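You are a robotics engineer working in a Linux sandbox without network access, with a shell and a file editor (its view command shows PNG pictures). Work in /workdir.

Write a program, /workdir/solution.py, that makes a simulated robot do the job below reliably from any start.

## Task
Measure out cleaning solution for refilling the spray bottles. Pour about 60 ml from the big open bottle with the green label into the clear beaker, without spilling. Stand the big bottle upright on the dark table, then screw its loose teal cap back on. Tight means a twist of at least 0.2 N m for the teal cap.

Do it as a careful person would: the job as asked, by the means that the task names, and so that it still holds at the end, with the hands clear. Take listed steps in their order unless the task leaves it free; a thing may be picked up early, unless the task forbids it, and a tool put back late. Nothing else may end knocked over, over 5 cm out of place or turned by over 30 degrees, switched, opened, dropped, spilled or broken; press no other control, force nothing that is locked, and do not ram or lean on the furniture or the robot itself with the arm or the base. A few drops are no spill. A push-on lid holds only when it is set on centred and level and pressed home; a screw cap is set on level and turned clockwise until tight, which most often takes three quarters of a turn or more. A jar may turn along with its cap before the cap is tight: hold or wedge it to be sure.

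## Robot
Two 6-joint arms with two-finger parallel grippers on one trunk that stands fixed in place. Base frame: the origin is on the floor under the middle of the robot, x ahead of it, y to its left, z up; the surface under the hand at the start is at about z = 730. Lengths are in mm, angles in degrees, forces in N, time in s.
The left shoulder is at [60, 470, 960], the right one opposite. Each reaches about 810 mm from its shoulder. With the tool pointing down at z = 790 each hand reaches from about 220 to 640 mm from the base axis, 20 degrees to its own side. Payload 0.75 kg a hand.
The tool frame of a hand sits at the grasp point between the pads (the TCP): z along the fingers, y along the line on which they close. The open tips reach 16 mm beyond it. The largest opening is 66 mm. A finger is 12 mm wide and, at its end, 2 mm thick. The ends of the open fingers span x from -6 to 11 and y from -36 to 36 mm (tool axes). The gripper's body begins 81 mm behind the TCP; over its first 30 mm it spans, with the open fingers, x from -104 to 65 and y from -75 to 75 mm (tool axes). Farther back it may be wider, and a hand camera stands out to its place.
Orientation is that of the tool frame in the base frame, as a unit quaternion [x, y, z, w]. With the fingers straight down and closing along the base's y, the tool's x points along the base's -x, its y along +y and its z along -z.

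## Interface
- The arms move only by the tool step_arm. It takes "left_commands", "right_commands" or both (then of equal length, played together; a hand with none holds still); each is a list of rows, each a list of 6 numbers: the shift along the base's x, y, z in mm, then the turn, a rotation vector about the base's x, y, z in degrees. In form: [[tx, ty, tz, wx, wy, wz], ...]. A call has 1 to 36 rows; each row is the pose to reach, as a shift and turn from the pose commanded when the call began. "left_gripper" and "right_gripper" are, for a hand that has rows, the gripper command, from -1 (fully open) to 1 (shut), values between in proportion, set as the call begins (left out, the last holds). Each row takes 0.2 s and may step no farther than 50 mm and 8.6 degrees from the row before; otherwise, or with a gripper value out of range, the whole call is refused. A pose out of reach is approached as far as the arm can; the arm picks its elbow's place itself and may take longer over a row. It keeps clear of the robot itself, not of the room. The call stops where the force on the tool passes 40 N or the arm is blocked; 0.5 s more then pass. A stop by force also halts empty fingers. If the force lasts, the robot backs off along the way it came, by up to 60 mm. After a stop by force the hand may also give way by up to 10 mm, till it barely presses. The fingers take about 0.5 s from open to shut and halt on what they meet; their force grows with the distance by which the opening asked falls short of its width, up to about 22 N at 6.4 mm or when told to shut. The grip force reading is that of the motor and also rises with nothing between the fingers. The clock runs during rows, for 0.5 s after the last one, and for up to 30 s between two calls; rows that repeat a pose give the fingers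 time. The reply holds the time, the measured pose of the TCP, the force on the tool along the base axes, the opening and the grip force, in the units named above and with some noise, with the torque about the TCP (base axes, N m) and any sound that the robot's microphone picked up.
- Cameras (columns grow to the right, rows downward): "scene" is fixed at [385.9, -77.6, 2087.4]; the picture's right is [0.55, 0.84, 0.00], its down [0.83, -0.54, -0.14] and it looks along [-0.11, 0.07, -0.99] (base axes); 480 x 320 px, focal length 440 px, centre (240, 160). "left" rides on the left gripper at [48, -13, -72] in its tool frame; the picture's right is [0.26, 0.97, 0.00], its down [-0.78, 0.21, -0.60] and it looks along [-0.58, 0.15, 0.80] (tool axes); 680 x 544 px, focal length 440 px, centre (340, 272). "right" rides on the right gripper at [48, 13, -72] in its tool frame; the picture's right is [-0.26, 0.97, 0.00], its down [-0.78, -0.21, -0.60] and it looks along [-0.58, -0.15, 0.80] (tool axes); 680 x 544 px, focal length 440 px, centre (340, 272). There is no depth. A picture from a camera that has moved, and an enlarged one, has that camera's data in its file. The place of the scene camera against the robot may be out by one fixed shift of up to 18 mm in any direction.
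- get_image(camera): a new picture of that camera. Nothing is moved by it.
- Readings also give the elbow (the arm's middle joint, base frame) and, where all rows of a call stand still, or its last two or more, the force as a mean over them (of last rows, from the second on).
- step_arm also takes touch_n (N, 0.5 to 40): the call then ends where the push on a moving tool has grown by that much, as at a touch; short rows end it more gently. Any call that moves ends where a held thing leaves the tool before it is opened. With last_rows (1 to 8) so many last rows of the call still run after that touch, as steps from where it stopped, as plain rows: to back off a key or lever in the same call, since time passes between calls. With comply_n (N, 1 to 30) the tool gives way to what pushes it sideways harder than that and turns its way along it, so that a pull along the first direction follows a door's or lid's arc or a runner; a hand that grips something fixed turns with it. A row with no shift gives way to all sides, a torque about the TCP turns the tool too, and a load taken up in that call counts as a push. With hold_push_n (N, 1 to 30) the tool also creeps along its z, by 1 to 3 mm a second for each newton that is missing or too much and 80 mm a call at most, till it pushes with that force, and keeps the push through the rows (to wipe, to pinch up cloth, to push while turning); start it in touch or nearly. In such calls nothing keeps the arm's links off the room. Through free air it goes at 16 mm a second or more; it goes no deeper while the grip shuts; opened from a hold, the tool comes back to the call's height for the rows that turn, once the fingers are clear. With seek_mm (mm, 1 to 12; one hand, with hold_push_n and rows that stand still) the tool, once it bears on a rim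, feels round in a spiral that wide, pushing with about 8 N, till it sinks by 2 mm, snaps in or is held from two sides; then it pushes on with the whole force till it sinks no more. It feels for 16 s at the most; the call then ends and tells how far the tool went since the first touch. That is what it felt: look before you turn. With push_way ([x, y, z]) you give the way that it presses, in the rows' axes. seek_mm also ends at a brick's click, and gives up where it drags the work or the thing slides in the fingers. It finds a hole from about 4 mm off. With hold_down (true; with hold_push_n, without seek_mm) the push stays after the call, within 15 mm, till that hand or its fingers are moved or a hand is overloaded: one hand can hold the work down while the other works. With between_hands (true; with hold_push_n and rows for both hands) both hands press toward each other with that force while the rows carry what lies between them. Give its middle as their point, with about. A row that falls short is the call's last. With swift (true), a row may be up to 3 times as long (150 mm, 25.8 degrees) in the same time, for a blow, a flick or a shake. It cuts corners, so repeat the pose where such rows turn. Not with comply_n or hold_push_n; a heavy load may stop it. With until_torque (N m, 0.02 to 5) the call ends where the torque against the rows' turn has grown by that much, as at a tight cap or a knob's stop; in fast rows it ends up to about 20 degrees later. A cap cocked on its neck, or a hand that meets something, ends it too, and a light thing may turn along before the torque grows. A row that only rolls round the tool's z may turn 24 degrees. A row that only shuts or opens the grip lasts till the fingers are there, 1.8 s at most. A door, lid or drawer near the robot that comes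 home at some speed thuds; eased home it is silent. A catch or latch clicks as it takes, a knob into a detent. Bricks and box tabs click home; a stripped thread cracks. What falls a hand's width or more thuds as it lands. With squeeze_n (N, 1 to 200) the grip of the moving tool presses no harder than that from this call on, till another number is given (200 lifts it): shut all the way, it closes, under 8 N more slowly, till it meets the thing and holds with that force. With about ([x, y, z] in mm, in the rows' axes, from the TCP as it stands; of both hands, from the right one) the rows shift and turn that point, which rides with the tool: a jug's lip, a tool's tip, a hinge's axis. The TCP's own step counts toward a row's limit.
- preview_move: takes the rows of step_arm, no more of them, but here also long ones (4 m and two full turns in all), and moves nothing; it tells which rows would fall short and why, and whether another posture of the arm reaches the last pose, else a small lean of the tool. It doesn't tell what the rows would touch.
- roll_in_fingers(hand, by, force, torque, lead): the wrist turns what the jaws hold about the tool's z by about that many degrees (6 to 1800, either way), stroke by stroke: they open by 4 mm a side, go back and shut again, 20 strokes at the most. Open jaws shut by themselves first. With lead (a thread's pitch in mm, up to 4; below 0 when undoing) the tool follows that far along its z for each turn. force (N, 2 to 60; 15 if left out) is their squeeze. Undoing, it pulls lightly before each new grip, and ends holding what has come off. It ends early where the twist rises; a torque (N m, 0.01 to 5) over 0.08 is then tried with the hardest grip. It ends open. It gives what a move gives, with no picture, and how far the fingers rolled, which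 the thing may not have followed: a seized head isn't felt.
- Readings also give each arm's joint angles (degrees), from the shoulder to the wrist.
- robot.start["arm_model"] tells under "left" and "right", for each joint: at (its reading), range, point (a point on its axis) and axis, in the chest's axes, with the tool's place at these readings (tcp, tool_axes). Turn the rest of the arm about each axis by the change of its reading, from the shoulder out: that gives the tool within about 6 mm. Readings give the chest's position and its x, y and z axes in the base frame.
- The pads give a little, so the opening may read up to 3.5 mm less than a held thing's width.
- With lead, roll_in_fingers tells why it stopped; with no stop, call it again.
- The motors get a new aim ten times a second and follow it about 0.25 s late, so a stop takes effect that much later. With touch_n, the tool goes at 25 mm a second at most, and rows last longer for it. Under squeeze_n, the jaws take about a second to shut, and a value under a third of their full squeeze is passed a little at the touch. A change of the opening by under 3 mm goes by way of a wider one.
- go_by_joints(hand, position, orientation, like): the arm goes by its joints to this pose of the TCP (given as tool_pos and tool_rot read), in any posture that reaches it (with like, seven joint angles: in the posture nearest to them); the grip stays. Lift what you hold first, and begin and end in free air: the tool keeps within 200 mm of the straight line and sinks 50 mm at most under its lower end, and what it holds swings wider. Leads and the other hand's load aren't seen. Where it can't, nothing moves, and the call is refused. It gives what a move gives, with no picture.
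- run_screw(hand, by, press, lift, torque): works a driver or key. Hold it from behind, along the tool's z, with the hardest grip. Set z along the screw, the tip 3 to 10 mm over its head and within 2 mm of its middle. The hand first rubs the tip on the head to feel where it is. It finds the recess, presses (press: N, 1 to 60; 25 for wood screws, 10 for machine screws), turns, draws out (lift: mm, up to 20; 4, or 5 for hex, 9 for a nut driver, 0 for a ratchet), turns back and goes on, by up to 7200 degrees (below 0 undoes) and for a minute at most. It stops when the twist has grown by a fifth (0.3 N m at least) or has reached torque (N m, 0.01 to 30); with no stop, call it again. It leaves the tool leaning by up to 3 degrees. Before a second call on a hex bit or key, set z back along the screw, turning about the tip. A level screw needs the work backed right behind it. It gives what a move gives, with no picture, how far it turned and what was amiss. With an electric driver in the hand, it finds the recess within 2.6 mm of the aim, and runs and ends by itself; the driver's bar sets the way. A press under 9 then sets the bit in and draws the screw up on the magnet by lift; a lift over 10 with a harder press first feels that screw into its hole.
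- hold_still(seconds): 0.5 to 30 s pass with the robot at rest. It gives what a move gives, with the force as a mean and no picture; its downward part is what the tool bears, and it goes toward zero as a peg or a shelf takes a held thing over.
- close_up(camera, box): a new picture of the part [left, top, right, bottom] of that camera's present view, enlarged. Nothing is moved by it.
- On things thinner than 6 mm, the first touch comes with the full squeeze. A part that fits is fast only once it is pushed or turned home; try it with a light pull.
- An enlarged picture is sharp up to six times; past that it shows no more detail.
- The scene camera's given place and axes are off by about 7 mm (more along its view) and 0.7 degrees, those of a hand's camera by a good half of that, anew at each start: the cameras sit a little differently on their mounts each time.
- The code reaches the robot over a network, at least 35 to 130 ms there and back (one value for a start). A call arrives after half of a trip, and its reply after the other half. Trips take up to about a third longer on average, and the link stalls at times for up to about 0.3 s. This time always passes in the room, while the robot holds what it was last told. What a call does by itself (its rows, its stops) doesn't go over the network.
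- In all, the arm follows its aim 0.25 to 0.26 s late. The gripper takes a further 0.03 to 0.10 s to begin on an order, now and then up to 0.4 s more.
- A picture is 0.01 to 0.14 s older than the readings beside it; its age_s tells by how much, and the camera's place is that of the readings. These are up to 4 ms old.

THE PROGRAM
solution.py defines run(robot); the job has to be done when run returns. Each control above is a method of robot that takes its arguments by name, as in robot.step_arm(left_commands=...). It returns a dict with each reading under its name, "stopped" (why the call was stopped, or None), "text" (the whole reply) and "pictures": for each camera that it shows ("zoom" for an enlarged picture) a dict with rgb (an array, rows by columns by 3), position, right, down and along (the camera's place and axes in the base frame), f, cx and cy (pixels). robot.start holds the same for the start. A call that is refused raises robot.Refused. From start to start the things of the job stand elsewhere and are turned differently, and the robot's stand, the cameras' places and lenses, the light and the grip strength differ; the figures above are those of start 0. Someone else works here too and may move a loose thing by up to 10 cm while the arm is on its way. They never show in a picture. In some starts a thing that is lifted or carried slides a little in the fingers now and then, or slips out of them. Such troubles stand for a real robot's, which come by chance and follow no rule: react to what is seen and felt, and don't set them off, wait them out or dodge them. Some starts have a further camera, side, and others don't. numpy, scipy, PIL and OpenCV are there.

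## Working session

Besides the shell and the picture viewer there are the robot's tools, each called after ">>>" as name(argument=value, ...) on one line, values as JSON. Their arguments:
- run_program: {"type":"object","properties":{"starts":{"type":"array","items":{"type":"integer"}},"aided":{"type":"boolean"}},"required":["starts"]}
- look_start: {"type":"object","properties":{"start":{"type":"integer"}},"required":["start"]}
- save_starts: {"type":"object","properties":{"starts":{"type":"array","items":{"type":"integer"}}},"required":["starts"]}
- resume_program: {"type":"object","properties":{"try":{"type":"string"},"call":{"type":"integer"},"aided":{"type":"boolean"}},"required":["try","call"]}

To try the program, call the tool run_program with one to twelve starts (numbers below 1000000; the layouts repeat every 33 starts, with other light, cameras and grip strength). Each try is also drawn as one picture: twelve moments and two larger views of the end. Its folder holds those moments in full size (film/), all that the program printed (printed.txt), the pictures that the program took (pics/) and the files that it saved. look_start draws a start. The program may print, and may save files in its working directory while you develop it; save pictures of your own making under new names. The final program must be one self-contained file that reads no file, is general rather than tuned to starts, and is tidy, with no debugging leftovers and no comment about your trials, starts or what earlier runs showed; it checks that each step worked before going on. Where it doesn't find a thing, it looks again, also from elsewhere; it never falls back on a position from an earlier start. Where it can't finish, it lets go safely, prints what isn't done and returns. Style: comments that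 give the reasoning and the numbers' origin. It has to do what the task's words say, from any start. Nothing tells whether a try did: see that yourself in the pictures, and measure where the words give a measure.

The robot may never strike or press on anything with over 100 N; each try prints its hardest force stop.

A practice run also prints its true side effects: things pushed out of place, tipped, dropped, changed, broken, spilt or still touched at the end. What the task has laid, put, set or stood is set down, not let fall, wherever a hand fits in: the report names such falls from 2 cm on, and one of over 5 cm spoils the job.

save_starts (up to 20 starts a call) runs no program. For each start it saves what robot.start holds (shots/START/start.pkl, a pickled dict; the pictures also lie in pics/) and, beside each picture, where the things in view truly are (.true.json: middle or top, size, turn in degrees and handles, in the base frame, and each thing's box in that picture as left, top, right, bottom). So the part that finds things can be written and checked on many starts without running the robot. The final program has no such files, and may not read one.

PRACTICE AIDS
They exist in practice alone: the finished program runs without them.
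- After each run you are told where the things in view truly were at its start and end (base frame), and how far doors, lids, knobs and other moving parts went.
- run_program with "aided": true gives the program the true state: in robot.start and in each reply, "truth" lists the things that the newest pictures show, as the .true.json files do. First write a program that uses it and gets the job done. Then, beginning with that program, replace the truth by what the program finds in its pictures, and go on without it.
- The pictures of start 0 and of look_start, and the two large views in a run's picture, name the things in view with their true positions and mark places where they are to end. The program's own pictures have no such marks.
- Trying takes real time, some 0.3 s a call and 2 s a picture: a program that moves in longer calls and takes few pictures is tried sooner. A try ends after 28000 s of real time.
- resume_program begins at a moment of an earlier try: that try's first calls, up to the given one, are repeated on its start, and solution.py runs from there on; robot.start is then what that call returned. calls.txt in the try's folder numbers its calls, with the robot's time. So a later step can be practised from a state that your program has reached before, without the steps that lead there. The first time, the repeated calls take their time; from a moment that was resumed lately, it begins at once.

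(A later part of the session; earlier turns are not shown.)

```bash
cd /workdir && cat src/10_geometry.py src/15_things.py src/20_arm.py
```

```text
import time
from contextlib import suppress
from copy import copy
from functools import cached_property
from itertools import product

import cv2
import numpy as np
from scipy.optimize import least_squares
from scipy.spatial.distance import cdist
from scipy.spatial.transform import Rotation

TABLE_Z = 730.0            # given in the task
UP = np.array([0.0, 0.0, 1.0])
HANDS = ("left", "right")


class Failure(Exception):
    """A step could not be done."""


class Stopped(Failure):
    """An arm was stopped on its way."""


# ---------------------------------------------------------------- geometry

def turn(vector):
    """Rotation matrix of a rotation vector in degrees."""
    return cv2.Rodrigues(np.radians(np.asarray(vector, float)))[0]


def turn_vector(matrix):
    return np.degrees(Rotation.from_matrix(matrix).as_rotvec())


def unit(vector):
    vector = np.asarray(vector, float)
    return vector / (np.linalg.norm(vector, axis=-1, keepdims=True) + 1e-12)


def heading(yaw):
    """Level unit vector, yaw degrees to the left of straight ahead."""
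    return np.array([np.cos(np.radians(yaw)), np.sin(np.radians(yaw)), 0.0])


def bearing(vector):
    return float(np.degrees(np.arctan2(vector[1], vector[0])))


def tool_axes(yaw, pitch):
    """Fingers towards yaw and pitch degrees below level, closing along a level line, the
    camera on the lower (or, pointing down, the rear) side."""
    z = heading(yaw) * np.cos(np.radians(pitch)) - UP * np.sin(np.radians(pitch))
    y = heading(yaw + 90)
    return np.column_stack([np.cross(y, z), y, z])


def above(place, height):
    """The point that high over the table at a place."""
    return np.array([place[0], place[1], TABLE_Z + height])


class View:
    """A picture with its pinhole camera; the rows of axes are right, down and along."""

    def __init__(self, picture, position=None, axes=None):
        self.picture = picture
        self.rgb = picture["rgb"]
        self.f = picture["f"]
        # The given centre counts from the picture's corner, arrays from a pixel's middle.
        self.centre = np.array([picture["cx"], picture["cy"]]) - 0.5
        if position is None:
            position = picture["position"]
            u, _, v = np.linalg.svd([picture["right"], picture["down"], picture["along"]])
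            axes = u @ v
        self.position, self.axes = np.array(position, float), axes
        self.hidden = np.zeros(self.rgb.shape[:2], bool)       # by the camera's own fingers

    def project(self, points):
        local = (np.asarray(points, float) - self.position) @ self.axes.T
        return self.centre + self.f * local[..., :2] / np.maximum(local[..., 2:], 1e-3)

    def rays(self, pixels):
        flat = (np.asarray(pixels, float) - self.centre) / self.f
        return np.concatenate([flat, np.ones_like(flat[..., :1])], -1) @ self.axes

    def on_plane(self, pixels, z):
        rays = self.rays(pixels)
        return self.position + rays * (z - self.position[2]) / rays[..., 2:]

    def inside(self, pixels, margin=0):
        size = np.array(self.rgb.shape[1::-1])
        return ((pixels >= margin) & (pixels <= size - 1 - margin)).all(-1)

    @cached_property
    def steep(self):
        """Where the view looks down by over 25 degrees; flatter rays show the table too foreshortened."""
        rays = self.rays(np.mgrid[:self.rgb.shape[0], :self.rgb.shape[1]][::-1].transpose(1, 2, 0))
        return unit(rays)[..., 2] < -np.sin(np.radians(25))

    def shows(self, pixels, margin=0):
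        return self.inside(pixels, margin) & (sample(self.hidden.view(np.uint8), pixels) == 0)

    def box(self, point, radius):
        """The box for a close-up of a ball round the point, within the picture and at most six times."""
        size = np.array(self.rgb.shape[1::-1])
        half = self.f * radius / max((point - self.position) @ self.axes[2], 1.0)
        half = size * np.clip(half / size[1], 1 / 12, 1 / 2)
        middle = np.clip(self.project(point), half, size - half)
        return np.concatenate([middle - half, middle + half])


def sample(image, pixels):
    """The image's values at fractional pixels, in the shape of the pixels' array."""
    flat = np.asarray(pixels, np.float32).reshape(-1, 2)
    count = len(flat)
    grid = np.resize(flat, (count // 1024 + 1, 1024, 2))     # remap wants sides under 32767
    values = cv2.remap(image, grid, None, cv2.INTER_LINEAR, borderMode=cv2.BORDER_REPLICATE)
    return values.reshape(-1, *image.shape[2:])[:count].reshape(pixels.shape[:-1] + image.shape[2:])


def blur(image, sigma):
    return cv2.GaussianBlur(image, (0, 0), sigma)


# ---------------------------------------------------------------- the things of the job

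PLATE_X, PLATE_TOP = 185.0, 860.0          # the front edge of the plate that carries the arms (measured)


class Shape:
    """A round thing, as convex parts whose outlines show. A part lists (radius, height) from the
    thing's foot up, as measured in close-ups; a single pair is a ring."""

    def __init__(self, name, *parts):
        self.name, self.parts = name, [np.array(part, float) for part in parts]
        self.radius, self.height = np.vstack(self.parts).max(0)

    def mesh(self, count=12):
        """Points on the surface, in rings at most 25 mm apart."""
        profile = np.vstack(self.parts)
        profile = profile[profile[:, 1].argsort()]
        heights = np.linspace(0, self.height, int(self.height / 25) + 2)
        return rings(zip(np.interp(heights, profile[:, 1], profile[:, 0]), heights), count)

    def outline(self, view, foot, axes):
        """Points in space, evenly spread along each part's outline in this view, and their normals there."""
        points, normals, spacing = [], [], self.radius / 13
        for part in self.parts:
            mesh = foot + rings(part, 90) @ axes.T
            hull = cv2.convexHull(view.project(mesh).astype(np.float32), returnPoints=False).ravel()
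            corners = mesh[np.append(hull, hull[0])]
            lengths = np.append(0, np.linalg.norm(np.diff(corners, axis=0), axis=1).cumsum())
            here, next_ = (np.column_stack([np.interp(np.arange(0, lengths[-1] - 0.2, spacing) + ahead, lengths, row)
                                            for row in corners.T]) for ahead in (0, 0.2))
            points.append(here)
            normals.append(unit(view.project(next_) - view.project(here)) @ [[0, -1], [1, 0]])
        return np.vstack(points), np.vstack(normals)


def rings(profile, count):
    angles = np.linspace(0, 2 * np.pi, count, endpoint=False)
    return np.vstack([np.column_stack([r * np.cos(angles), r * np.sin(angles), 0 * angles + z]) for r, z in profile])


NECK = Shape("bottle's neck", [(11.9, 142.4), (11.2, 152.2), (10.7, 155.5)])
BOTTLE = Shape("bottle", [(30, 0), (32, 3), (32, 116), (31, 122), (29, 127), (25, 132), (20, 136), (15, 138)],
               *NECK.parts)
HEAD = Shape("bottle's head", [(32, 112)] + list(BOTTLE.parts[0][2:]), *NECK.parts, NECK.parts[0][-1:])
LABEL_TOP = 67.0           # measured in close-ups; the label goes most of the way round
BEAKER = Shape("beaker", [(33.5, 1), (35, 95)], [(33.5, 1)], [(35, 95)])
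CAP = Shape("cap", [(12.8, 0), (13, 13.4), (10.1, 24), (9.3, 25.2)])


# ---------------------------------------------------------------- the arms

JOINTS = [0, 1, 3, 4, 5, 6]      # the third of the seven readings is no joint on this arm
# The wrist is singular when straight, so rows can't lead from one of these postures to the other.
OVERHAND = np.array([45.0, 20, 0, 70, 0, 90, 0])       # wrist bent down
SIDEWAYS = np.array([45.0, 30, 0, 120, 0, -45, 0])     # wrist bent up
# Command minus reading (degrees) of a joint that has just moved up or down: friction and sag,
# measured on this type of arm. They are only first values, each move corrects them.
LAG_UP = np.array([0.16, -0.2, 0, 0.0, 0.1, 0.1, 0.1])
LAG_DOWN = np.array([-0.13, -2.4, 0, -0.75, -0.1, -0.2, -0.1])
ROW_MM, ROW_DEG, MAX_ROWS = 48.0, 8.3, 36              # just under step_arm's limits
STRETCHED = 12.0                                       # the elbow's reading when the arm is straight
WRIST_BEHIND = 200.0                                   # from the arm model
WRIST_RADIUS, LINK_RADIUS = 32.0, 45.0                 # measured in pictures


def block(*spans):
    """Points that fill a box, at most 25 mm apart."""
    return np.stack(np.meshgrid(*[np.linspace(a, b, int(abs(b - a) / 25) + 2) for a, b in spans]), -1).reshape(-1, 3)


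# The open hand in the tool frame, from the given spans and pictures of it: the fingers' ends, their
# roots, their rail, the stalk on one side of that and the camera on the other.
FINGER_ENDS = np.vstack([block((-6, 11), (33 * side, 38 * side), (-8, 16)) for side in (-1, 1)])
HAND = np.vstack([FINGER_ENDS] + [block((-33, 25), (38 * side, 60 * side), (-65, -42)) for side in (-1, 1)]
                 + [block((-40, 35), (-75, 75), (-111, -81)), block((-104, -60), (-28, 28), (-111, -81)),
                    block((25, 75), (-35, 35), (-105, -58))])


class Arm:
    """One arm: its kinematics, the errors of its readings, and moves that make up for friction.
    Poses are (position, axes) and are true ones, unless said otherwise."""

    def __init__(self, body, hand):
        self.body, self.hand = body, hand
        start = body.robot.start
        model = start["arm_model"][hand]
        chest, chest_axes = np.array(start["chest position"]), np.array(start["chest axes"])
        self.model_at = np.array(model["at"])
        self.limits = np.array(model["range"])
        self.points = chest + np.array(model["point"]) @ chest_axes
        self.joint_axes = unit(np.array(model["axis"]) @ chest_axes)
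        self.model_tcp = chest + np.array(model["tcp"]) @ chest_axes
        self.model_axes = Rotation.from_matrix((np.array(model["tool_axes"]) @ chest_axes).T).as_matrix()
        self.shoulder = self.points[1]
        self.offsets = np.zeros(7)                     # true angle minus reading
        self.base_shift = np.zeros(3)                  # true place of the arm minus the model's
        position, axes = self.read_pose()
        camera = View(start["pictures"][hand])
        self.camera_place = (camera.position - position) @ axes      # in the tool frame
        self.camera_axes = self.given_camera_axes = camera.axes @ axes
        self.lag_up, self.lag_down = LAG_UP.copy(), LAG_DOWN.copy()
        self.command = self.angles()
        self.roll_sign = np.sign(self.joint_axes[6] @ self.model_axes[:, 2])
        self.grasp = None                              # while the fingers are shut on something
        self.slid = 0.0                                # how far that has slid down in them

    def forward(self, angles):
        """Pose and Jacobian (per degree) of the arm model at these angles."""
        axes, shift = np.eye(3), np.zeros(3)
        spins, pivots = np.zeros((7, 3)), np.zeros((7, 3))
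        for j in JOINTS:
            spins[j], pivots[j] = axes @ self.joint_axes[j], axes @ self.points[j] + shift
            axes = axes @ turn(self.joint_axes[j] * (angles[j] - self.model_at[j]))
            shift = pivots[j] - axes @ self.points[j]
        position = axes @ self.model_tcp + shift
        jacobian = np.vstack([np.radians(np.cross(spins, position - pivots)).T, spins.T])
        return position, axes @ self.model_axes, jacobian

    def inverse(self, position, axes, like):
        """Angles at which the arm model has this pose, by damped Newton steps, or None."""
        angles = np.array(like, float)
        weights = np.array([1, 1, 1, 3, 3, 3.0])       # a degree counts as 3 mm
        for _ in range(40):
            now, now_axes, jacobian = self.forward(angles)
            error = np.concatenate([position - now, turn_vector(axes @ now_axes.T)]) * weights
            if np.linalg.norm(error) < 0.02:
                return angles
            jacobian = jacobian * weights[:, None]
            step = jacobian.T @ np.linalg.solve(jacobian @ jacobian.T + 0.01 * np.eye(6), error)
            angles += step * min(1.0, 20 / np.abs(step).max())
        return None

    def solve(self, position, axes, like):
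        """Readings at which the tool truly has this pose, in the posture of like, or None."""
        angles = self.inverse(position - self.base_shift, axes, like + self.offsets)
        if angles is None:
            return None
        angles = angles - self.offsets
        angles[6] = (angles[6] + 180) % 360 - 180
        within = (self.limits[:, 0] <= angles) & (angles <= self.limits[:, 1])
        return angles if within[JOINTS].all() and angles[3] > STRETCHED and angles[5] * like[5] > 0 else None

    def ease(self, angles, loaded):
        """How far the arm is from trouble, on the scale of millimetres of room: from its limits, from
        the wrist's singular point, and from a straight elbow. With that, the shoulder's friction is read
        as 40 N and stops a lift in free air: under 68 degrees if the bottle is held out sideways."""
        spare = np.minimum(angles - self.limits[:, 0], self.limits[:, 1] - angles)[JOINTS].min()
        return min(4 * spare, 2 * (abs(angles[5]) - 8), angles[3] - (63 if loaded and angles[5] < 0 else 52))

    def solid(self, angles):
        """The arm as balls: their middles and radii."""
        position, axes = self.pose(angles)
        elbow = self.points[3]
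        for j in (1, 0):
            spin = turn(self.joint_axes[j] * (angles[j] - self.model_at[j]))
            elbow = self.points[j] + spin @ (elbow - self.points[j])
        wrist = position - WRIST_BEHIND * axes[:, 2]
        links = np.vstack([np.linspace(position - 140 * axes[:, 2], wrist, 3),
                           np.linspace(wrist, elbow, 10), np.linspace(elbow, self.shoulder, 8)])
        radii = np.repeat([0, WRIST_RADIUS, LINK_RADIUS], [len(HAND), 5, len(links) - 5])
        return np.vstack([position + HAND @ axes.T, links]), radii

    @property
    def other(self):
        return next(arm for arm in self.body.arms.values() if arm is not self)

    def read(self, name):
        return self.body.readings[self.hand + "_" + name]

    def read_pose(self):
        return np.array(self.read("tool_pos")), Rotation.from_quat(self.read("tool_rot")).as_matrix()

    def angles(self, picture=None):
        """The joints' readings, refined by the tool's pose, which is read more finely; a picture of
        this hand states its camera's axes more finely still."""
        coarse = np.array(self.read("joint angles"))
        position, axes, jacobian = self.forward(coarse)
        read_position, read_axes = self.read_pose()
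        rounding = [2.0] * 3 + [4.0] * 3               # variances, as multiples of the joints'
        if picture is not None:
            read_axes, rounding = View(picture).axes.T @ self.given_camera_axes, [2.0] * 3 + [0.1] * 3
        error = np.concatenate([read_position - position, turn_vector(read_axes @ axes.T)])
        return coarse + jacobian.T @ np.linalg.solve(jacobian @ jacobian.T + np.diag(rounding), error)

    def pose(self, angles=None):
        position, axes, _ = self.forward((self.angles() if angles is None else angles) + self.offsets)
        return position + self.base_shift, axes

    def view(self, picture, angles=None):
        """A picture of this hand's camera, with the camera's true place."""
        position, axes = self.pose(self.angles(picture) if angles is None else angles)
        return View(picture, position + axes @ self.camera_place, self.camera_axes @ axes.T)

    def look(self, point=None, radius=None):
        """A new view; given a point, a close-up of the ball of this radius round it."""
        if point is None:
            picture = self.call("get_image", camera=self.hand)["pictures"][self.hand]
        else:
            whole = self.view(self.body.robot.start["pictures"][self.hand], self.angles())
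            picture = self.body.close_up(self.hand, whole.box(point, radius))
        view = self.view(picture)
        view.hidden = finger_mask(self, picture, self.read("width"))
        return view

    def call(self, control, **arguments):
        return self.body.call(control, **arguments)

    def send(self, commands, hold=1, grip=None, **options):
        """Play commanded joint angles as rows, in as many calls as it takes."""
        commands = list(commands) + [commands[-1]] * hold
        poses = [self.forward(angles)[:2] for angles in [self.command] + commands]
        rows = []
        for (before, before_axes), (after, after_axes), first, last in zip(
                poses, poses[1:], [self.command] + commands, commands):
            parts = int(max(np.linalg.norm(after - before) / ROW_MM, np.abs(last - first).max() / ROW_DEG,
                            np.linalg.norm(turn_vector(after_axes @ before_axes.T)) / ROW_DEG)) + 1
            rows += [first + (last - first) * (k + 1) / parts for k in range(parts)]
        if grip is not None:
            options[self.hand + "_gripper"] = grip
        while rows:
            origin, origin_axes, _ = self.forward(self.command)
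            poses = [self.forward(angles)[:2] for angles in rows[:MAX_ROWS]]
            options[self.hand + "_commands"] = [
                np.concatenate([position - origin, turn_vector(axes @ origin_axes.T)]).tolist()
                for position, axes in poses]
            reply = self.call("step_arm", **options)
            self.command, rows = rows[:MAX_ROWS][-1], rows[MAX_ROWS:]
            self.check_stop(reply)

    def check_stop(self, reply):
        if reply["stopped"] or "out of reach" in reply["text"]:
            self.command = self.angles()               # a stop sets it to the measured pose
            note("STOP", self.hand, len(self.body.robot.log) - 1, self.angles(), reply["stopped"])
            raise Stopped("the %s arm was stopped: %s" % (self.hand, reply["stopped"] or "out of reach"))

    @property
    def sag(self):
        """The lead at which a joint's spring just bears its load."""
        return (self.lag_up + self.lag_down) / 2

    def jump(self, position, axes, posture):
        """Go to a pose by the joints, through free air, where only their friction can stop the arm.
        That happens by chance, and so does a refusal to find a way; so it is asked again."""
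        angles = self.solve(position, axes, posture)
        if angles is None:
            raise Failure("the %s arm can't reach %s" % (self.hand, np.round(position)))
        command = np.clip(angles + self.sag, *self.limits.T)
        aim, aim_axes, _ = self.forward(command)
        for tries_left in range(4, -1, -1):
            try:
                reply = self.call("go_by_joints", hand=self.hand, position=aim.tolist(), like=command.tolist(),
                                  orientation=Rotation.from_matrix(aim_axes).as_quat().tolist())
                self.command = command
                return self.check_stop(reply)
            except Failure as failure:
                note("jump", failure)
                if not tries_left:
                    raise

    def follow(self, poses, free=True):
        """Go through the poses, one a row. Each joint's command leads by its lag for the way in which
        it is to move. In free air, a joint that ends short or beyond shows how that lag has changed."""
        angles = begin = self.angles()
        lead, way, commands = self.sag, np.zeros(7), []
        for position, axes in poses:
            target = self.solve(position, axes, angles)
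            if target is None or np.abs(target - angles).max() > 90:
                raise Failure("the %s arm can't reach %s" % (self.hand, np.round(position)))
            moves = (np.abs(target - angles) > 0.02) & (np.abs(target - begin) > 0.08)
            way = np.where(moves, np.sign(target - angles), way)
            lead = np.where(moves, np.where(way > 0, self.lag_up, self.lag_down), lead)
            # A stretched arm lifts by half a degree a row at most: speed adds to the shoulder's friction.
            parts = 1 + max(int(2 * (angles[1] - target[1])), 0) * (angles[3] < 95)
            commands += list(np.linspace(angles, target, parts + 1)[1:] + lead)
            angles = target
        self.send(commands)
        if free:
            # Moves under a degree end at random, as the joints stick and slip by some tenths.
            error = 0.7 * np.clip(angles - self.angles(), -1.5, 1.5) * (np.abs(angles - begin) > 1)
            self.lag_up += error * np.where(way > 0, 1, 0.5)       # half is put down to the sag
            self.lag_down = np.minimum(self.lag_down + error * np.where(way < 0, 1, 0.5), self.lag_up)

    def move(self, position, axes=None, step=20.0):
        """Go in a straight line, step mm a row. Friction may keep the arm under its aim or stop it there:
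        it then goes on. A stop above the aim means that it has met something."""
        axes = self.pose()[1] if axes is None else axes
        for _ in range(4):
            try:
                self.follow(line(self.pose(), (position, axes), step, 6))
            except Stopped:
                if self.pose()[0][2] > position[2]:
                    raise
            else:
                if self.pose()[0][2] > position[2] - 9:
                    return
            step = min(step, 6)
        raise Failure("the %s arm doesn't get up to %s" % (self.hand, np.round(position)))

    def shift(self, by, step=20.0):
        self.move(self.pose()[0] + by, step=step)

    def centre(self, position):
        """Bring the tool's axis within a millimetre of a position, if the joints let it. Their
        smallest slip is about 0.3 degrees, which is that little only at the wrist's short lever."""
        for _ in range(4):
            now, axes, jacobian = self.forward(self.angles() + self.offsets)
            error = (position - self.base_shift - now) @ axes[:, :2]
            if np.linalg.norm(error) < 1:
                break
            levers = axes[:, :2].T @ jacobian[:3, 4:6]
            change = np.clip(np.linalg.solve(levers, error), -1.5, 1.5)
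            needed = np.abs(change) * np.linalg.norm(levers, axis=0) > 0.6
            command = self.angles() + self.sag
            command[4:6] += needed * (change + 0.15 * np.sign(change))
            self.send([command])

    def press(self, place, axes, firmness):
        """Go down at a place till the tool stays firmness mm over its aim (each is worth about 1 N).
        False if it gets 15 mm under the place first."""
        aim = self.pose()[0]
        for _ in range(40):
            now = self.pose()[0]
            if now[2] - aim[2] > firmness or now[2] < place[2] - 15:
                break
            aim = np.append(aim[:2] + 0.5 * (place[:2] - now[:2]), aim[2] - 3)
            self.follow([(aim, axes)], free=False)
        return now[2] - aim[2] > firmness

    def roll(self, degrees, step=8.0, hold=0):
        """Turn about the tool's z with the last joint alone."""
        change = np.zeros(7)
        change[6] = degrees * self.roll_sign
        count = int(abs(degrees) / step) + 1
        self.send([self.command + change * (k + 1) / count for k in range(count)], hold=hold)

    def rolled(self):
        """The last joint's reading, counted about the tool's z."""
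        return self.angles()[6] * self.roll_sign

    def relax(self):
        """Take the strain off the joints: under strain they creep, and spring when the grip opens."""
        self.send([self.angles() + self.sag])

    def set_grip(self, command):
        self.send([self.command], hold=3, grip=command)
        return self.read("width")


def line(first, last, step, step_deg):
    """Poses along a straight line, without the first."""
    shift, spin = last[0] - first[0], turn_vector(last[1] @ first[1].T)
    count = int(max(np.linalg.norm(shift) / step, np.linalg.norm(spin) / step_deg)) + 1
    return [(first[0] + shift * k / count, turn(spin * k / count) @ first[1]) for k in range(1, count + 1)]


class Body:
    """The robot with its latest readings, its arms and its scene camera."""

    def __init__(self, robot):
        self.robot = robot
        self.readings = dict(robot.start)
        self.arms = {hand: Arm(self, hand) for hand in HANDS}
        self.scene = View(robot.start["pictures"]["scene"])

    def call(self, control, **arguments):
        try:
            reply = getattr(self.robot, control)(**arguments)
        except self.robot.Refused as refusal:
            raise Failure("%s was refused: %s" % (control, refusal))
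        self.readings.update(reply)
        return reply

    def scene_view(self, picture):
        return View(picture, self.scene.position, self.scene.axes)

    def look(self, point, radius):
        """The scene camera's close-up of the ball of this radius round a point."""
        return self.scene_view(self.close_up("scene", self.scene.box(point, radius)))

    def close_up(self, camera, box):
        return self.call("close_up", camera=camera, box=[int(round(side)) for side in box])["pictures"]["zoom"]
```

```bash
cd /workdir && cat src/70_grasps.py src/80_pour.py
```

```text
# ---------------------------------------------------------------- taking things and putting them down

class Grasp:
    """A way for an arm to hold a thing. Its poses are given for the place of the thing's foot."""

    def __init__(self, arm, shape, axes):
        self.arm, self.shape, self.axes = arm, shape, axes

    def turned(self, degrees):
        """The same hold on the thing, turned with it about the vertical."""
        return type(self)(self.arm, self.shape, turn(UP * degrees) @ self.axes)

    def load(self):
        """The thing as points in the tool frame."""
        return (self.shape.mesh() - self.pose(np.zeros(3))[0]) @ self.axes

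    def solid(self, table):
        return self.arm.solid(self.arm.solve(*self.pose(table.places[self.shape]), self.posture))

    def way(self, table, start, end, enough=NEEDED):
        """Poses up, across and down with the thing: as low as there is room, in case it slips. The
        greater heights clear the spray bottles and the big bottle."""
        options = []
        for lift in (20, 55, 145, 180):
            z = max(self.pose(above(end[0], lift))[0][2], start[0][2], end[0][2])
            options.append((lift / 15, [start] + [(np.append(p[:2], z), axes) for p, axes in (start, end)] + [end]))
        return choose(options, lambda way: table.rooms(self.arm, way, self.posture, [self.shape], self.load()), enough)

    def plan_setting(self, table, start, then):
        """The turned hold in which the thing is brought from a pose to its place on the table then."""
        foot = then.places[self.shape]
        swing = bearing(foot - self.arm.shoulder) - bearing(start[0] - self.arm.shoulder)

        def rooms(grasp):
            yield from grasp.rooms(then)
            yield grasp.way(table, start, grasp.pose(foot))[1]

        return choose([(abs(off) / 10, self.turned(swing + off)) for off in range(-90, 91, 15)], rooms)

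    def close(self):
        self.arm.grasp = self
        width = self.arm.set_grip(1)
        note("close", self.shape.name, width)
        if not self.widths[0] < width < self.widths[1]:
            raise Failure("the %s hand got no proper hold of the %s" % (self.arm.hand, self.shape.name))

    def holds(self):
        return self.arm.read("width") > 15             # the narrowest hold, on the bottle's neck, reads 20

    def check_hold(self):
        if not self.holds():
            raise Failure("the %s has slipped out of the %s hand" % (self.shape.name, self.arm.hand))

    def check_load(self):
        self.check_hold()

    def carry(self, table, end):
        """Carry the thing to a pose, stopping on the way to see that it sits in the fingers as it did,
        and that the other things have stayed put."""
        self.check_load()
        # The arm is never quite where it was planned to be; the way need be no freer than its ends.
        ends = [self.arm.pose(), end]
        enough = min(min(table.rooms(self.arm, [pose], self.posture, [self.shape], self.load())) for pose in ends)
        way, _ = self.way(table, *ends, min(enough, NEEDED) - 3)
        if way is None:
            raise Failure("there is no free way for the %s" % self.shape.name)
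        slid = self.arm.slid
        for pose in way[1:]:
            now = self.arm.pose()
            if np.linalg.norm(pose[0] - now[0]) > 5:
                table.check_standing()
                # Lifts are checked more often: a thing that has slipped shouldn't be taken high.
                for stage in line(now, pose, 40 if pose[0][2] > now[0][2] + 10 else 120, 90):
                    self.arm.move(*stage, step=15)     # 75 mm a second: the liquid hardly sloshes
                    self.check_load()
                    if self.arm.slid > slid + 18:      # the way leaves about that much room below
                        raise Failure("the %s has slid by %.0f mm in the fingers" % (self.shape.name, self.arm.slid))

    def put(self, table, foot):
        self.carry(table, self.pose(foot + 18 * UP))
        self.lower(table, foot)

    def lower(self, table, foot):
        """Set the thing down from just above its place, and let go once the table bears it."""
        if not self.arm.press(*self.pose(foot - self.arm.slid * UP), 6):
            raise Failure("the %s found no footing" % self.shape.name)
        note("put", self.arm.pose()[0] - self.pose(foot)[0])
        table.places[self.shape] = foot
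        self.release()
        table.check([self.shape], 20)

    def release(self):
        self.arm.relax()
        self.arm.set_grip(-1)
        self.arm.grasp, self.arm.slid = None, 0.0
        withdraw(self.arm)


def withdraw(arm):
    """Take the open hand straight up and out of the way; a steep one goes back along its fingers."""
    position, axes = arm.pose()
    out = -axes[:, 2] if axes[2, 2] < -0.75 else UP
    height = position[2] - TABLE_Z
    if height < 200:
        arm.shift(out / out[2] * (200 - height), step=12)
    if height < 250:
        arm.shift(60 * UP + 30 * heading(bearing(arm.shoulder - position)))
    park(arm)


class SideGrasp(Grasp):
    """The bottle held by its body, the fingers nearly level. They come down on either side of it:
    their gap is 66 mm at the tips but 71 mm farther back, and the bottle is 64 mm wide."""

    posture, widths = SIDEWAYS, (53, 63)           # the opening reads 58 to 60 on the bottle
    # At this height and pitch the camera clears the table by 12 mm, and the stalk stays under a
    # hand that turns the cap.
    HEIGHT, PITCH = 78.0, 8.0
    DEPTH = 8.0                # the bottle's axis lies this far behind the TCP, mid-way along the pads
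    BACK = 12.0                # from where it pours; upright there, it would be only 10 mm from the beaker
    # The looks on the way: distance back, height, and how far off the bottle may then be. The camera
    # looks upward, so it must be this low; the first look is from beyond where the bottle could be moved to.
    LOOKS = [(140, 172, 5), (60, 160, 6), (0, 145, 4)]
    OFFSETS = range(-60, 61, 10)       # of the fingers' bearing from that of the arm

    def pose(self, foot, back=0.0, height=HEIGHT):
        return foot + (height + self.arm.slid) * UP + (self.DEPTH - back) * heading(bearing(self.axes[:, 2])), self.axes

    def check_load(self):
        """The opening doesn't tell how high the fingers are on the bottle, but their camera sees the
        label's top edge. Where it doesn't, the outline tells, if less well; at 70 mm the fingers are at the neck."""
        self.check_hold()
        view, (position, axes) = self.arm.look(), self.arm.pose()
        frame = axes @ self.axes.T
        foot = position - frame @ (self.pose(np.zeros(3))[0] - self.arm.slid * UP)
        top = label_top(view, fit_outline([view], BOTTLE, foot, (10, 10, 0), frame)[0], frame)
        if top is not None:
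            self.arm.slid = LABEL_TOP - top
        else:
            fits = [fit_outline([view], BOTTLE, foot - slid * frame[:, 2], (7, 7, 6), frame) for slid in range(0, 71, 10)]
            self.arm.slid = (foot - max(fits, key=lambda fit: fit[1])[0]) @ frame[:, 2]
        note("slide", len(self.arm.body.robot.log) - 1, self.arm.slid, top)

    def right(self):
        """Turn the bottle upright, drawing it back from the beaker on the way."""
        arm = self.arm
        if abs(roll_of(arm)) > 50:
            arm.roll(45 * np.sign(roll_of(arm)) - roll_of(arm), 5)
            arm.shift(-(self.BACK + arm.slid) * heading(bearing(arm.pose()[1] @ self.axes[2])), step=5)
        arm.roll(-roll_of(arm), 5)

    def hover(self, foot):
        return self.pose(foot, self.LOOKS[0][0], 280)

    def rooms(self, table):
        foot = table.places[BOTTLE]
        yield from table.rooms(self.arm, [self.pose(foot), self.pose(foot, 0, 220)], SIDEWAYS, [BOTTLE], self.load())
        looks = [self.hover(foot)] + [self.pose(foot, *look[:2]) for look in self.LOOKS]
        yield from table.rooms(self.arm, looks, SIDEWAYS, [BOTTLE])

    @classmethod
    def options(cls, arm, foot):
        """Straight from the shoulder is best, since the wrist then needn't bend sideways."""
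        return [(abs(off) / 4, cls(arm, BOTTLE, tool_axes(bearing(foot - arm.shoulder) + off, cls.PITCH)))
                for off in cls.OFFSETS]

    @classmethod
    def plan(cls, table, arms, enough=NEEDED):
        options = [option for arm in arms for option in cls.options(arm, table.places[BOTTLE])]
        return choose(options, lambda grasp: grasp.rooms(table), enough)

    def take(self, table):
        arm, foot = self.arm, table.places[BOTTLE]
        arm.jump(*self.hover(foot), SIDEWAYS)
        for back, height, reach in self.LOOKS:
            table.check([shape for shape in table.places if shape is not BOTTLE or back > 100])
            arm.move(*self.pose(foot, back, height))
            foot = table.locate(BOTTLE, [arm.look()], foot, (reach,) * 3)
        arm.move(*self.pose(foot, 0, 135), step=5)     # the fingers are still beside the narrower shoulder
        arm.centre(self.pose(foot, 0, arm.pose()[0][2] - foot[2])[0])
        note("over", (self.pose(foot, 0, 135)[0] - arm.pose()[0]) @ self.axes)
        arm.move(self.pose(foot)[0] - self.axes[:, 1] * ((self.pose(foot)[0] - arm.pose()[0]) @ self.axes[:, 1]), step=7)
        note("down", (self.pose(foot)[0] - arm.pose()[0]) @ self.axes)
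        if np.linalg.norm(arm.pose()[0] - self.pose(foot)[0]) > 8:
            raise Failure("the fingers didn't get down round the bottle")
        self.close()


class Hold(SideGrasp):
    """The same hold on a bottle that stays on the table; unloaded, the arm may stretch farther."""

    OFFSETS = sorted({*SideGrasp.OFFSETS, *range(-24, 25, 3)})     # it has to pass between the plate and the beaker

    def load(self):
        return None


class Pinch(Grasp):
    """The cap, or the bottle by its neck, held from above between the fingertips."""

    posture, widths = OVERHAND, (17, 30)           # the neck is 23 mm wide, the cap 26
    POINT = np.array([1.0, 0, 10])                 # the middle of the pads' ends, in the tool frame
    HEIGHTS = {CAP: 11.0, BOTTLE: 149.0}           # the cap's ribbed skirt; the neck
    LOOKS = [(90, 12), (45, 5), (22, 3)]           # distance back, and how far off the thing may then be
    LEANS = (0, -12, 12, -24, 24, -36, 36)

    def pose(self, foot, back=0.0):
        return foot + self.HEIGHTS[self.shape] * UP - self.axes @ (self.POINT + [0, 0, back]), self.axes

    def hover(self, foot):
        """With the tips well over the tallest thing, the bottle."""
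        return self.pose(foot, max(110, (TABLE_Z + 200 - self.pose(foot)[0][2]) / -self.axes[2, 2]))

    def rooms(self, table, other=None):
        foot = table.places[self.shape]
        return table.rooms(self.arm, [self.pose(foot), self.hover(foot)], OVERHAND, [self.shape], other=other)

    @classmethod
    def options(cls, table, arms, shape, leans=LEANS):
        """Upright is best. A finger on the cap's tab would lift its lid a little, the more so in screwing."""
        options = []
        for yaw in range(0, 360, 15):
            on_tab = np.cos(np.radians(yaw + 90 - table.tab)) ** 2 * (shape is CAP)
            options += [(abs(lean) / 3 + 12 * on_tab, cls(arm, shape, tool_axes(yaw, 90 - lean)))
                        for arm in arms for lean in leans if on_tab < 0.45 or len(leans) > 1]
        return options

    @classmethod
    def plan(cls, table, arms, shape, leans=LEANS, other=None, enough=NEEDED):
        return choose(cls.options(table, arms, shape, leans), lambda pinch: pinch.rooms(table, other), enough)

    def take(self, table):
        arm, foot = self.arm, table.places[self.shape]
        arm.jump(*self.hover(foot), OVERHAND)
        table.check_standing()
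        for back, reach in self.LOOKS:
            arm.move(*self.pose(foot, back), step=back / 5)
            foot = table.locate(self.shape, [arm.look()], foot, (reach, reach, 0))
        arm.move(*self.pose(foot), step=4)
        arm.centre(self.pose(foot)[0])
        note("down", (self.pose(foot)[0] - arm.pose()[0]) @ self.axes)
        if np.linalg.norm(arm.pose()[0] - self.pose(foot)[0]) > 6:
            raise Failure("the fingers didn't get down round the %s" % self.shape.name)
        self.close()


def spots(x, y, reach):
    """Places on the table round an ideal one, each with its cost."""
    shifts = np.mgrid[-reach:reach + 1:25, -reach:reach + 1:25].reshape(2, -1).T
    return [(np.linalg.norm(shift) / 12, above(shift + [x, y], 0)) for shift in shifts if np.linalg.norm(shift) <= reach]


def plan_spot(table, grasp, start, options, rooms):
    """Of these spots, the best to which the thing can be brought from a pose and at which the table
    then has the given rooms; and the hold in which it arrives."""
    def all_rooms(spot):
        then = table.imagine(grasp.shape, spot)
        yield then.standing_room(grasp.shape) - 5
        yield from rooms(then)
        yield grasp.plan_setting(table, start, then)[1]

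    spot, _ = choose(options, all_rooms)
    return None if spot is None else (grasp.plan_setting(table, start, table.imagine(grasp.shape, spot))[0], spot)


# ---------------------------------------------------------------- pouring

WANTED_ML, SLACK_ML = 60.0, 6.0       # "about" is taken as within a tenth


class Gauge:
    """The free hand's camera on the beaker. Seen from a little above, the far wall is green up to the liquid's level."""

    RADIUS, FLOOR = 32.9, 0.5      # the beaker's inside, by its marks: 25 ml are 7.35 mm apart
    ML_PER_MM = np.pi * RADIUS ** 2 / 1000
    HEIGHTS = np.arange(0, 50, 0.2)
    LEAST_ML = 6.0                 # less doesn't cover the floor

    def __init__(self, table, arm, known_ml):
        self.table, self.arm = table, arm
        self.foot = table.places[BEAKER]
        self.foot = table.locate(BEAKER, [self.look(75)], self.foot, (14, 14, 10))
        self.refit()
        # What shows behind the wall, and its marks, are taken off; what was poured before is not.
        self.empty = self.profile(self.look())
        wet = self.HEIGHTS < (known_ml / self.ML_PER_MM + 5 if known_ml else 0)
        self.empty[wet] = np.median(self.empty[~wet])

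    def look(self, radius=60):
        return self.arm.look(self.foot + 45 * UP, radius)

    def refit(self):
        self.foot = self.table.locate(BEAKER, [self.look()], self.foot, (3, 3, 3))

    def profile(self, view):
        away = bearing(self.foot - view.position)
        wall = self.foot + self.RADIUS * np.array([heading(away + off) for off in range(-50, 51, 4)])
        pixels = view.project(wall + self.HEIGHTS[:, None, None] * UP)
        return np.median(sample(greenness(log_colours(view)), pixels), 1)      # the stream covers few of them

    def read(self):
        """The millilitres in the beaker. The level is where the green falls to half."""
        view = self.look()
        green = self.profile(view) - self.empty
        level = self.HEIGHTS[np.cumsum(green - max(np.percentile(green, 95), 0.15) / 2).argmax()]
        volume = max(level - self.FLOOR, 0) * self.ML_PER_MM
        if volume < self.LEAST_ML:     # there is still time to see that it hasn't been moved or nudged
            self.table.locate(BEAKER, [view], self.foot, (1.4, 1.4, 0))
        return volume


class Pour:
    """The bottle is held beside the beaker and rolled about the fingers' axis, which takes one joint only."""

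    # At the usual 84 degrees of tilt, the mouth's middle is this high and this far short of the
    # beaker's. The bottle's shoulder then clears the rim by 10 mm; a full stream passes the rim 15 to
    # 25 mm beyond the lip, and the first dribble falls up to 28 mm behind it.
    TILT, HEIGHT, SHORT = 84.0, 139.0, 1.5
    # The lower finger's root sweeps past the rim, and would hook it. With the mouth this far to the
    # hand's side it passes at this gap; if the bottle has slid or sits deep, it has to pass above.
    ASIDE, GAP = 8.0, 6.0
    DRY_TILT, LAST_TILT = 62.0, 97.0       # the stream begins near 80 degrees; by 97 most would be out
    FULL_FLOW = 10.0           # ml a second at these steps; a higher reading comes from a wave
    LATE_S = 1.1               # from the pictures to the stream's end (measured): their age, the arm's delay, the fall

    def __init__(self, grasp, sense):
        self.grasp, self.arm, self.sense = grasp, grasp.arm, sense
        self.way = heading(bearing(self.axes(self.TILT) @ grasp.axes[2]))      # in which the mouth points
        self.mouth_off = np.zeros(3)       # from where the hold should have it, as seen in aiming
        self.volume = 0.0

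    @property
    def mouth(self):
        """In the tool frame."""
        return (BOTTLE.height * UP - self.grasp.pose(np.zeros(3))[0]) @ self.grasp.axes + self.mouth_off

    def axes(self, tilt):
        return self.grasp.axes @ turn([0, 0, self.sense * tilt])

    def pose(self, beaker, tilt=0.0):
        axes = self.axes(self.TILT)
        tool = self.HEIGHT * UP - self.SHORT * self.way - self.ASIDE * heading(bearing(axes[:, 2])) - axes @ self.mouth
        swept = tool + np.vstack([HAND @ self.axes(angle).T for angle in range(40, 89, 2)])
        lowest = swept[np.hypot(*swept.T[:2]) < BEAKER.radius + self.GAP, 2].min(initial=np.inf)
        return beaker + tool + max(0, BEAKER.height + self.GAP - lowest) * UP, self.axes(tilt)

    def upright(self, beaker):
        """The pose before the pour and after it."""
        position, axes = self.pose(beaker)
        return position - self.grasp.BACK * self.way, axes

    def solid(self, table):
        """The arm and the bottle as balls, upright and tilted."""
        points, radii = [], []
        for tilt in (0, 45, 90):
            position, axes = self.pose(table.places[BEAKER], tilt) if tilt else self.upright(table.places[BEAKER])
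            arm_points, arm_radii = self.arm.solid(self.arm.solve(position, axes, SIDEWAYS))
            points += [arm_points, position + self.grasp.load() @ axes.T]
            radii += [arm_radii, np.zeros(len(points[-1]))]
        return np.vstack(points), np.concatenate(radii)

    def plan_watch(self, table):
        """A hover and a pose from which the other hand's camera sees the beaker from the side. It looks
        35 degrees higher than the fingers point, and should see the liquid from under 30 degrees."""
        arm, beaker, options = self.arm.other, table.places[BEAKER], []
        for off in range(-60, 61, 15):
            yaw = bearing(beaker - arm.shoulder) + off
            for back, height in ((290, 150), (230, 130), (350, 175), (420, 200), (290, 190)):
                position, axes = above(beaker, height) - back * heading(yaw), tool_axes(yaw, 50)
                options.append((abs(off) / 5 + abs(back - 290) / 15 + abs(height - 150) / 10,
                                [(above(position, 260), axes), (position, axes)]))
        pourer = self.solid(table)
        position, axes = self.pose(beaker, self.DRY_TILT)
        hand, mouth = position + HAND @ axes.T, position + axes @ self.mouth

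        def rooms(poses):
            camera = poses[1][0] + poses[1][1] @ arm.camera_place
            sight = np.linspace(camera, above(beaker, 15), 20)[:-2]
            yield table.clearance(sight, 0, [BOTTLE, BEAKER])
            # The points of a solid lie so far apart that a line through it may miss them by 15 mm.
            yield (cdist(sight, pourer[0]) - pourer[1]).min() - 15
            yield cdist(np.linspace(camera, mouth, 20), hand).min() - 15
            yield from table.rooms(arm, poses, OVERHAND, [BOTTLE], other=pourer)

        return choose(options, rooms)

    @classmethod
    def plan(cls, table, arm, start):
        """Tilting towards the other arm is best: that looks into the beaker with the bottle behind it."""
        beaker = table.places[BEAKER]

        def rooms(pour):
            tilting = [pour.pose(beaker, 95), pour.pose(beaker, 45), pour.upright(beaker)]
            yield from table.rooms(arm, tilting, SIDEWAYS, [BOTTLE, BEAKER], pour.grasp.load())
            # Every way ends with a finger's root 15 mm over the rim, which shouldn't decide the choice.
            yield pour.grasp.way(table, start, pour.upright(beaker))[1] + 10
            yield pour.plan_watch(table)[1]

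        return choose([(cost + 8 * (sense * arm.shoulder[1] < 0), cls(grasp, sense))
                       for cost, grasp in SideGrasp.options(arm, beaker) for sense in (1, -1)], rooms)

    def tilt(self):
        return self.sense * roll_of(self.arm)

    def tilt_to(self, tilt, step):
        self.arm.roll(self.sense * (tilt - self.tilt()), step)

    def aim(self, table, gauge):
        """See where the mouth truly is, from above and from the side, and bring it to its place."""
        for within in (4, 5, 7, 9):        # the stream has 10 mm to spare
            position, axes = self.arm.pose()
            mouth, frame = position + axes @ self.mouth, axes @ self.grasp.axes.T
            beaker = table.places[BEAKER]
            side = gauge.arm.look(mouth + gauge.foot - beaker, 65)
            side.position += beaker - gauge.foot               # so that both cameras agree on the beaker
            foot = mouth - BOTTLE.height * frame[:, 2]
            found, support = fit_outline([table.body.look(mouth, 65), side], HEAD, foot, (20, 20, 20), frame)
            note("mouth", len(table.body.robot.log) - 1, (found - foot) @ axes, support)
            if support < SURE - 0.1:
                raise Failure("the bottle's mouth isn't to be seen")
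            self.mouth_off += (found - foot) @ axes
            tilted = axes @ turn([0, 0, self.sense * (self.TILT - self.tilt())])
            error = self.pose(beaker)[0] + self.axes(self.TILT) @ self.mouth - (position + tilted @ self.mouth)
            note("aim", error)
            if np.linalg.norm(error[:2]) < within and -2 * within < error[2] < within / 2:
                return
            # The loaded shoulder sticks at a small lift, but follows well on the way down.
            self.arm.move(position + error + 25 * UP, axes, step=6)
            self.arm.move(position + error + 2 * UP, axes, step=5)
            self.arm.relax()
        raise Failure("the bottle's mouth doesn't get over the beaker")

    def stream(self, gauge):
        """Tilt on step by step, till what is under way makes up the rest. Under 3 ml a second the
        liquid clings to the bottle and drips beside the beaker, so the stream is kept steady and
        stronger: a degree lets out about 10 ml more, and a step takes about a second."""
        times, volumes, step = [], [], 0.0
        for _ in range(60):
            if self.tilt() > self.LAST_TILT:
                return
            self.arm.roll(self.sense * step)       # even if it is none: pictures don't tell the time
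            self.grasp.check_hold()
            self.volume = gauge.read()
            if self.volume < gauge.LEAST_ML:
                step = 1.5
            else:
                # Waves put a reading up to 4 ml off, and three readings span one wave.
                self.volume = np.mean([self.volume, gauge.read(), gauge.read()])
                times.append(self.arm.body.readings["time_s"])
                volumes.append(self.volume)
                step = 0.0
                if len(times) > 1:
                    flow, volume = np.polyfit(np.array(times[-4:]) - times[-1], volumes[-4:], 1)
                    wait = (WANTED_ML - volume) / np.clip(flow, 1, self.FULL_FLOW) - self.LATE_S
                    note("flow", flow, volume, wait)
                    if wait < times[-1] - times[-2]:
                        return time.sleep(max(wait, 0.0))
                    step = 0.8
            note("pour", len(self.arm.body.robot.log) - 1, self.arm.body.readings["time_s"], self.tilt(), self.volume, step)

    def run(self, table, gauge):
        """Pour, measure at rest, and top up if it is short. The bottle may slide in the fingers at any
        time, so the aim is checked before each stream."""
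        self.tilt_to(self.DRY_TILT, 4)
        self.aim(table, gauge)
        tilt = self.DRY_TILT + 9
        self.tilt_to(tilt, 2.5)
        for _ in range(4):
            self.aim(table, gauge)
            self.tilt_to(tilt, 2.5)
            gauge.refit()
            self.stream(gauge)
            tilt = self.tilt() - 0.5
            self.arm.roll(-self.sense * 16)
            self.arm.call("hold_still", seconds=2)
            gauge.refit()
            self.volume = np.median([gauge.read() for _ in range(3)])
            note("rest", self.volume)
            if self.volume > WANTED_ML - SLACK_ML or tilt + 0.5 > self.LAST_TILT:
                return


def roll_of(arm):
    """How far a hand that points sideways is rolled from level, about its z."""
    x, y, _ = arm.pose()[1][2]
    return np.degrees(np.arctan2(y, -x))
```

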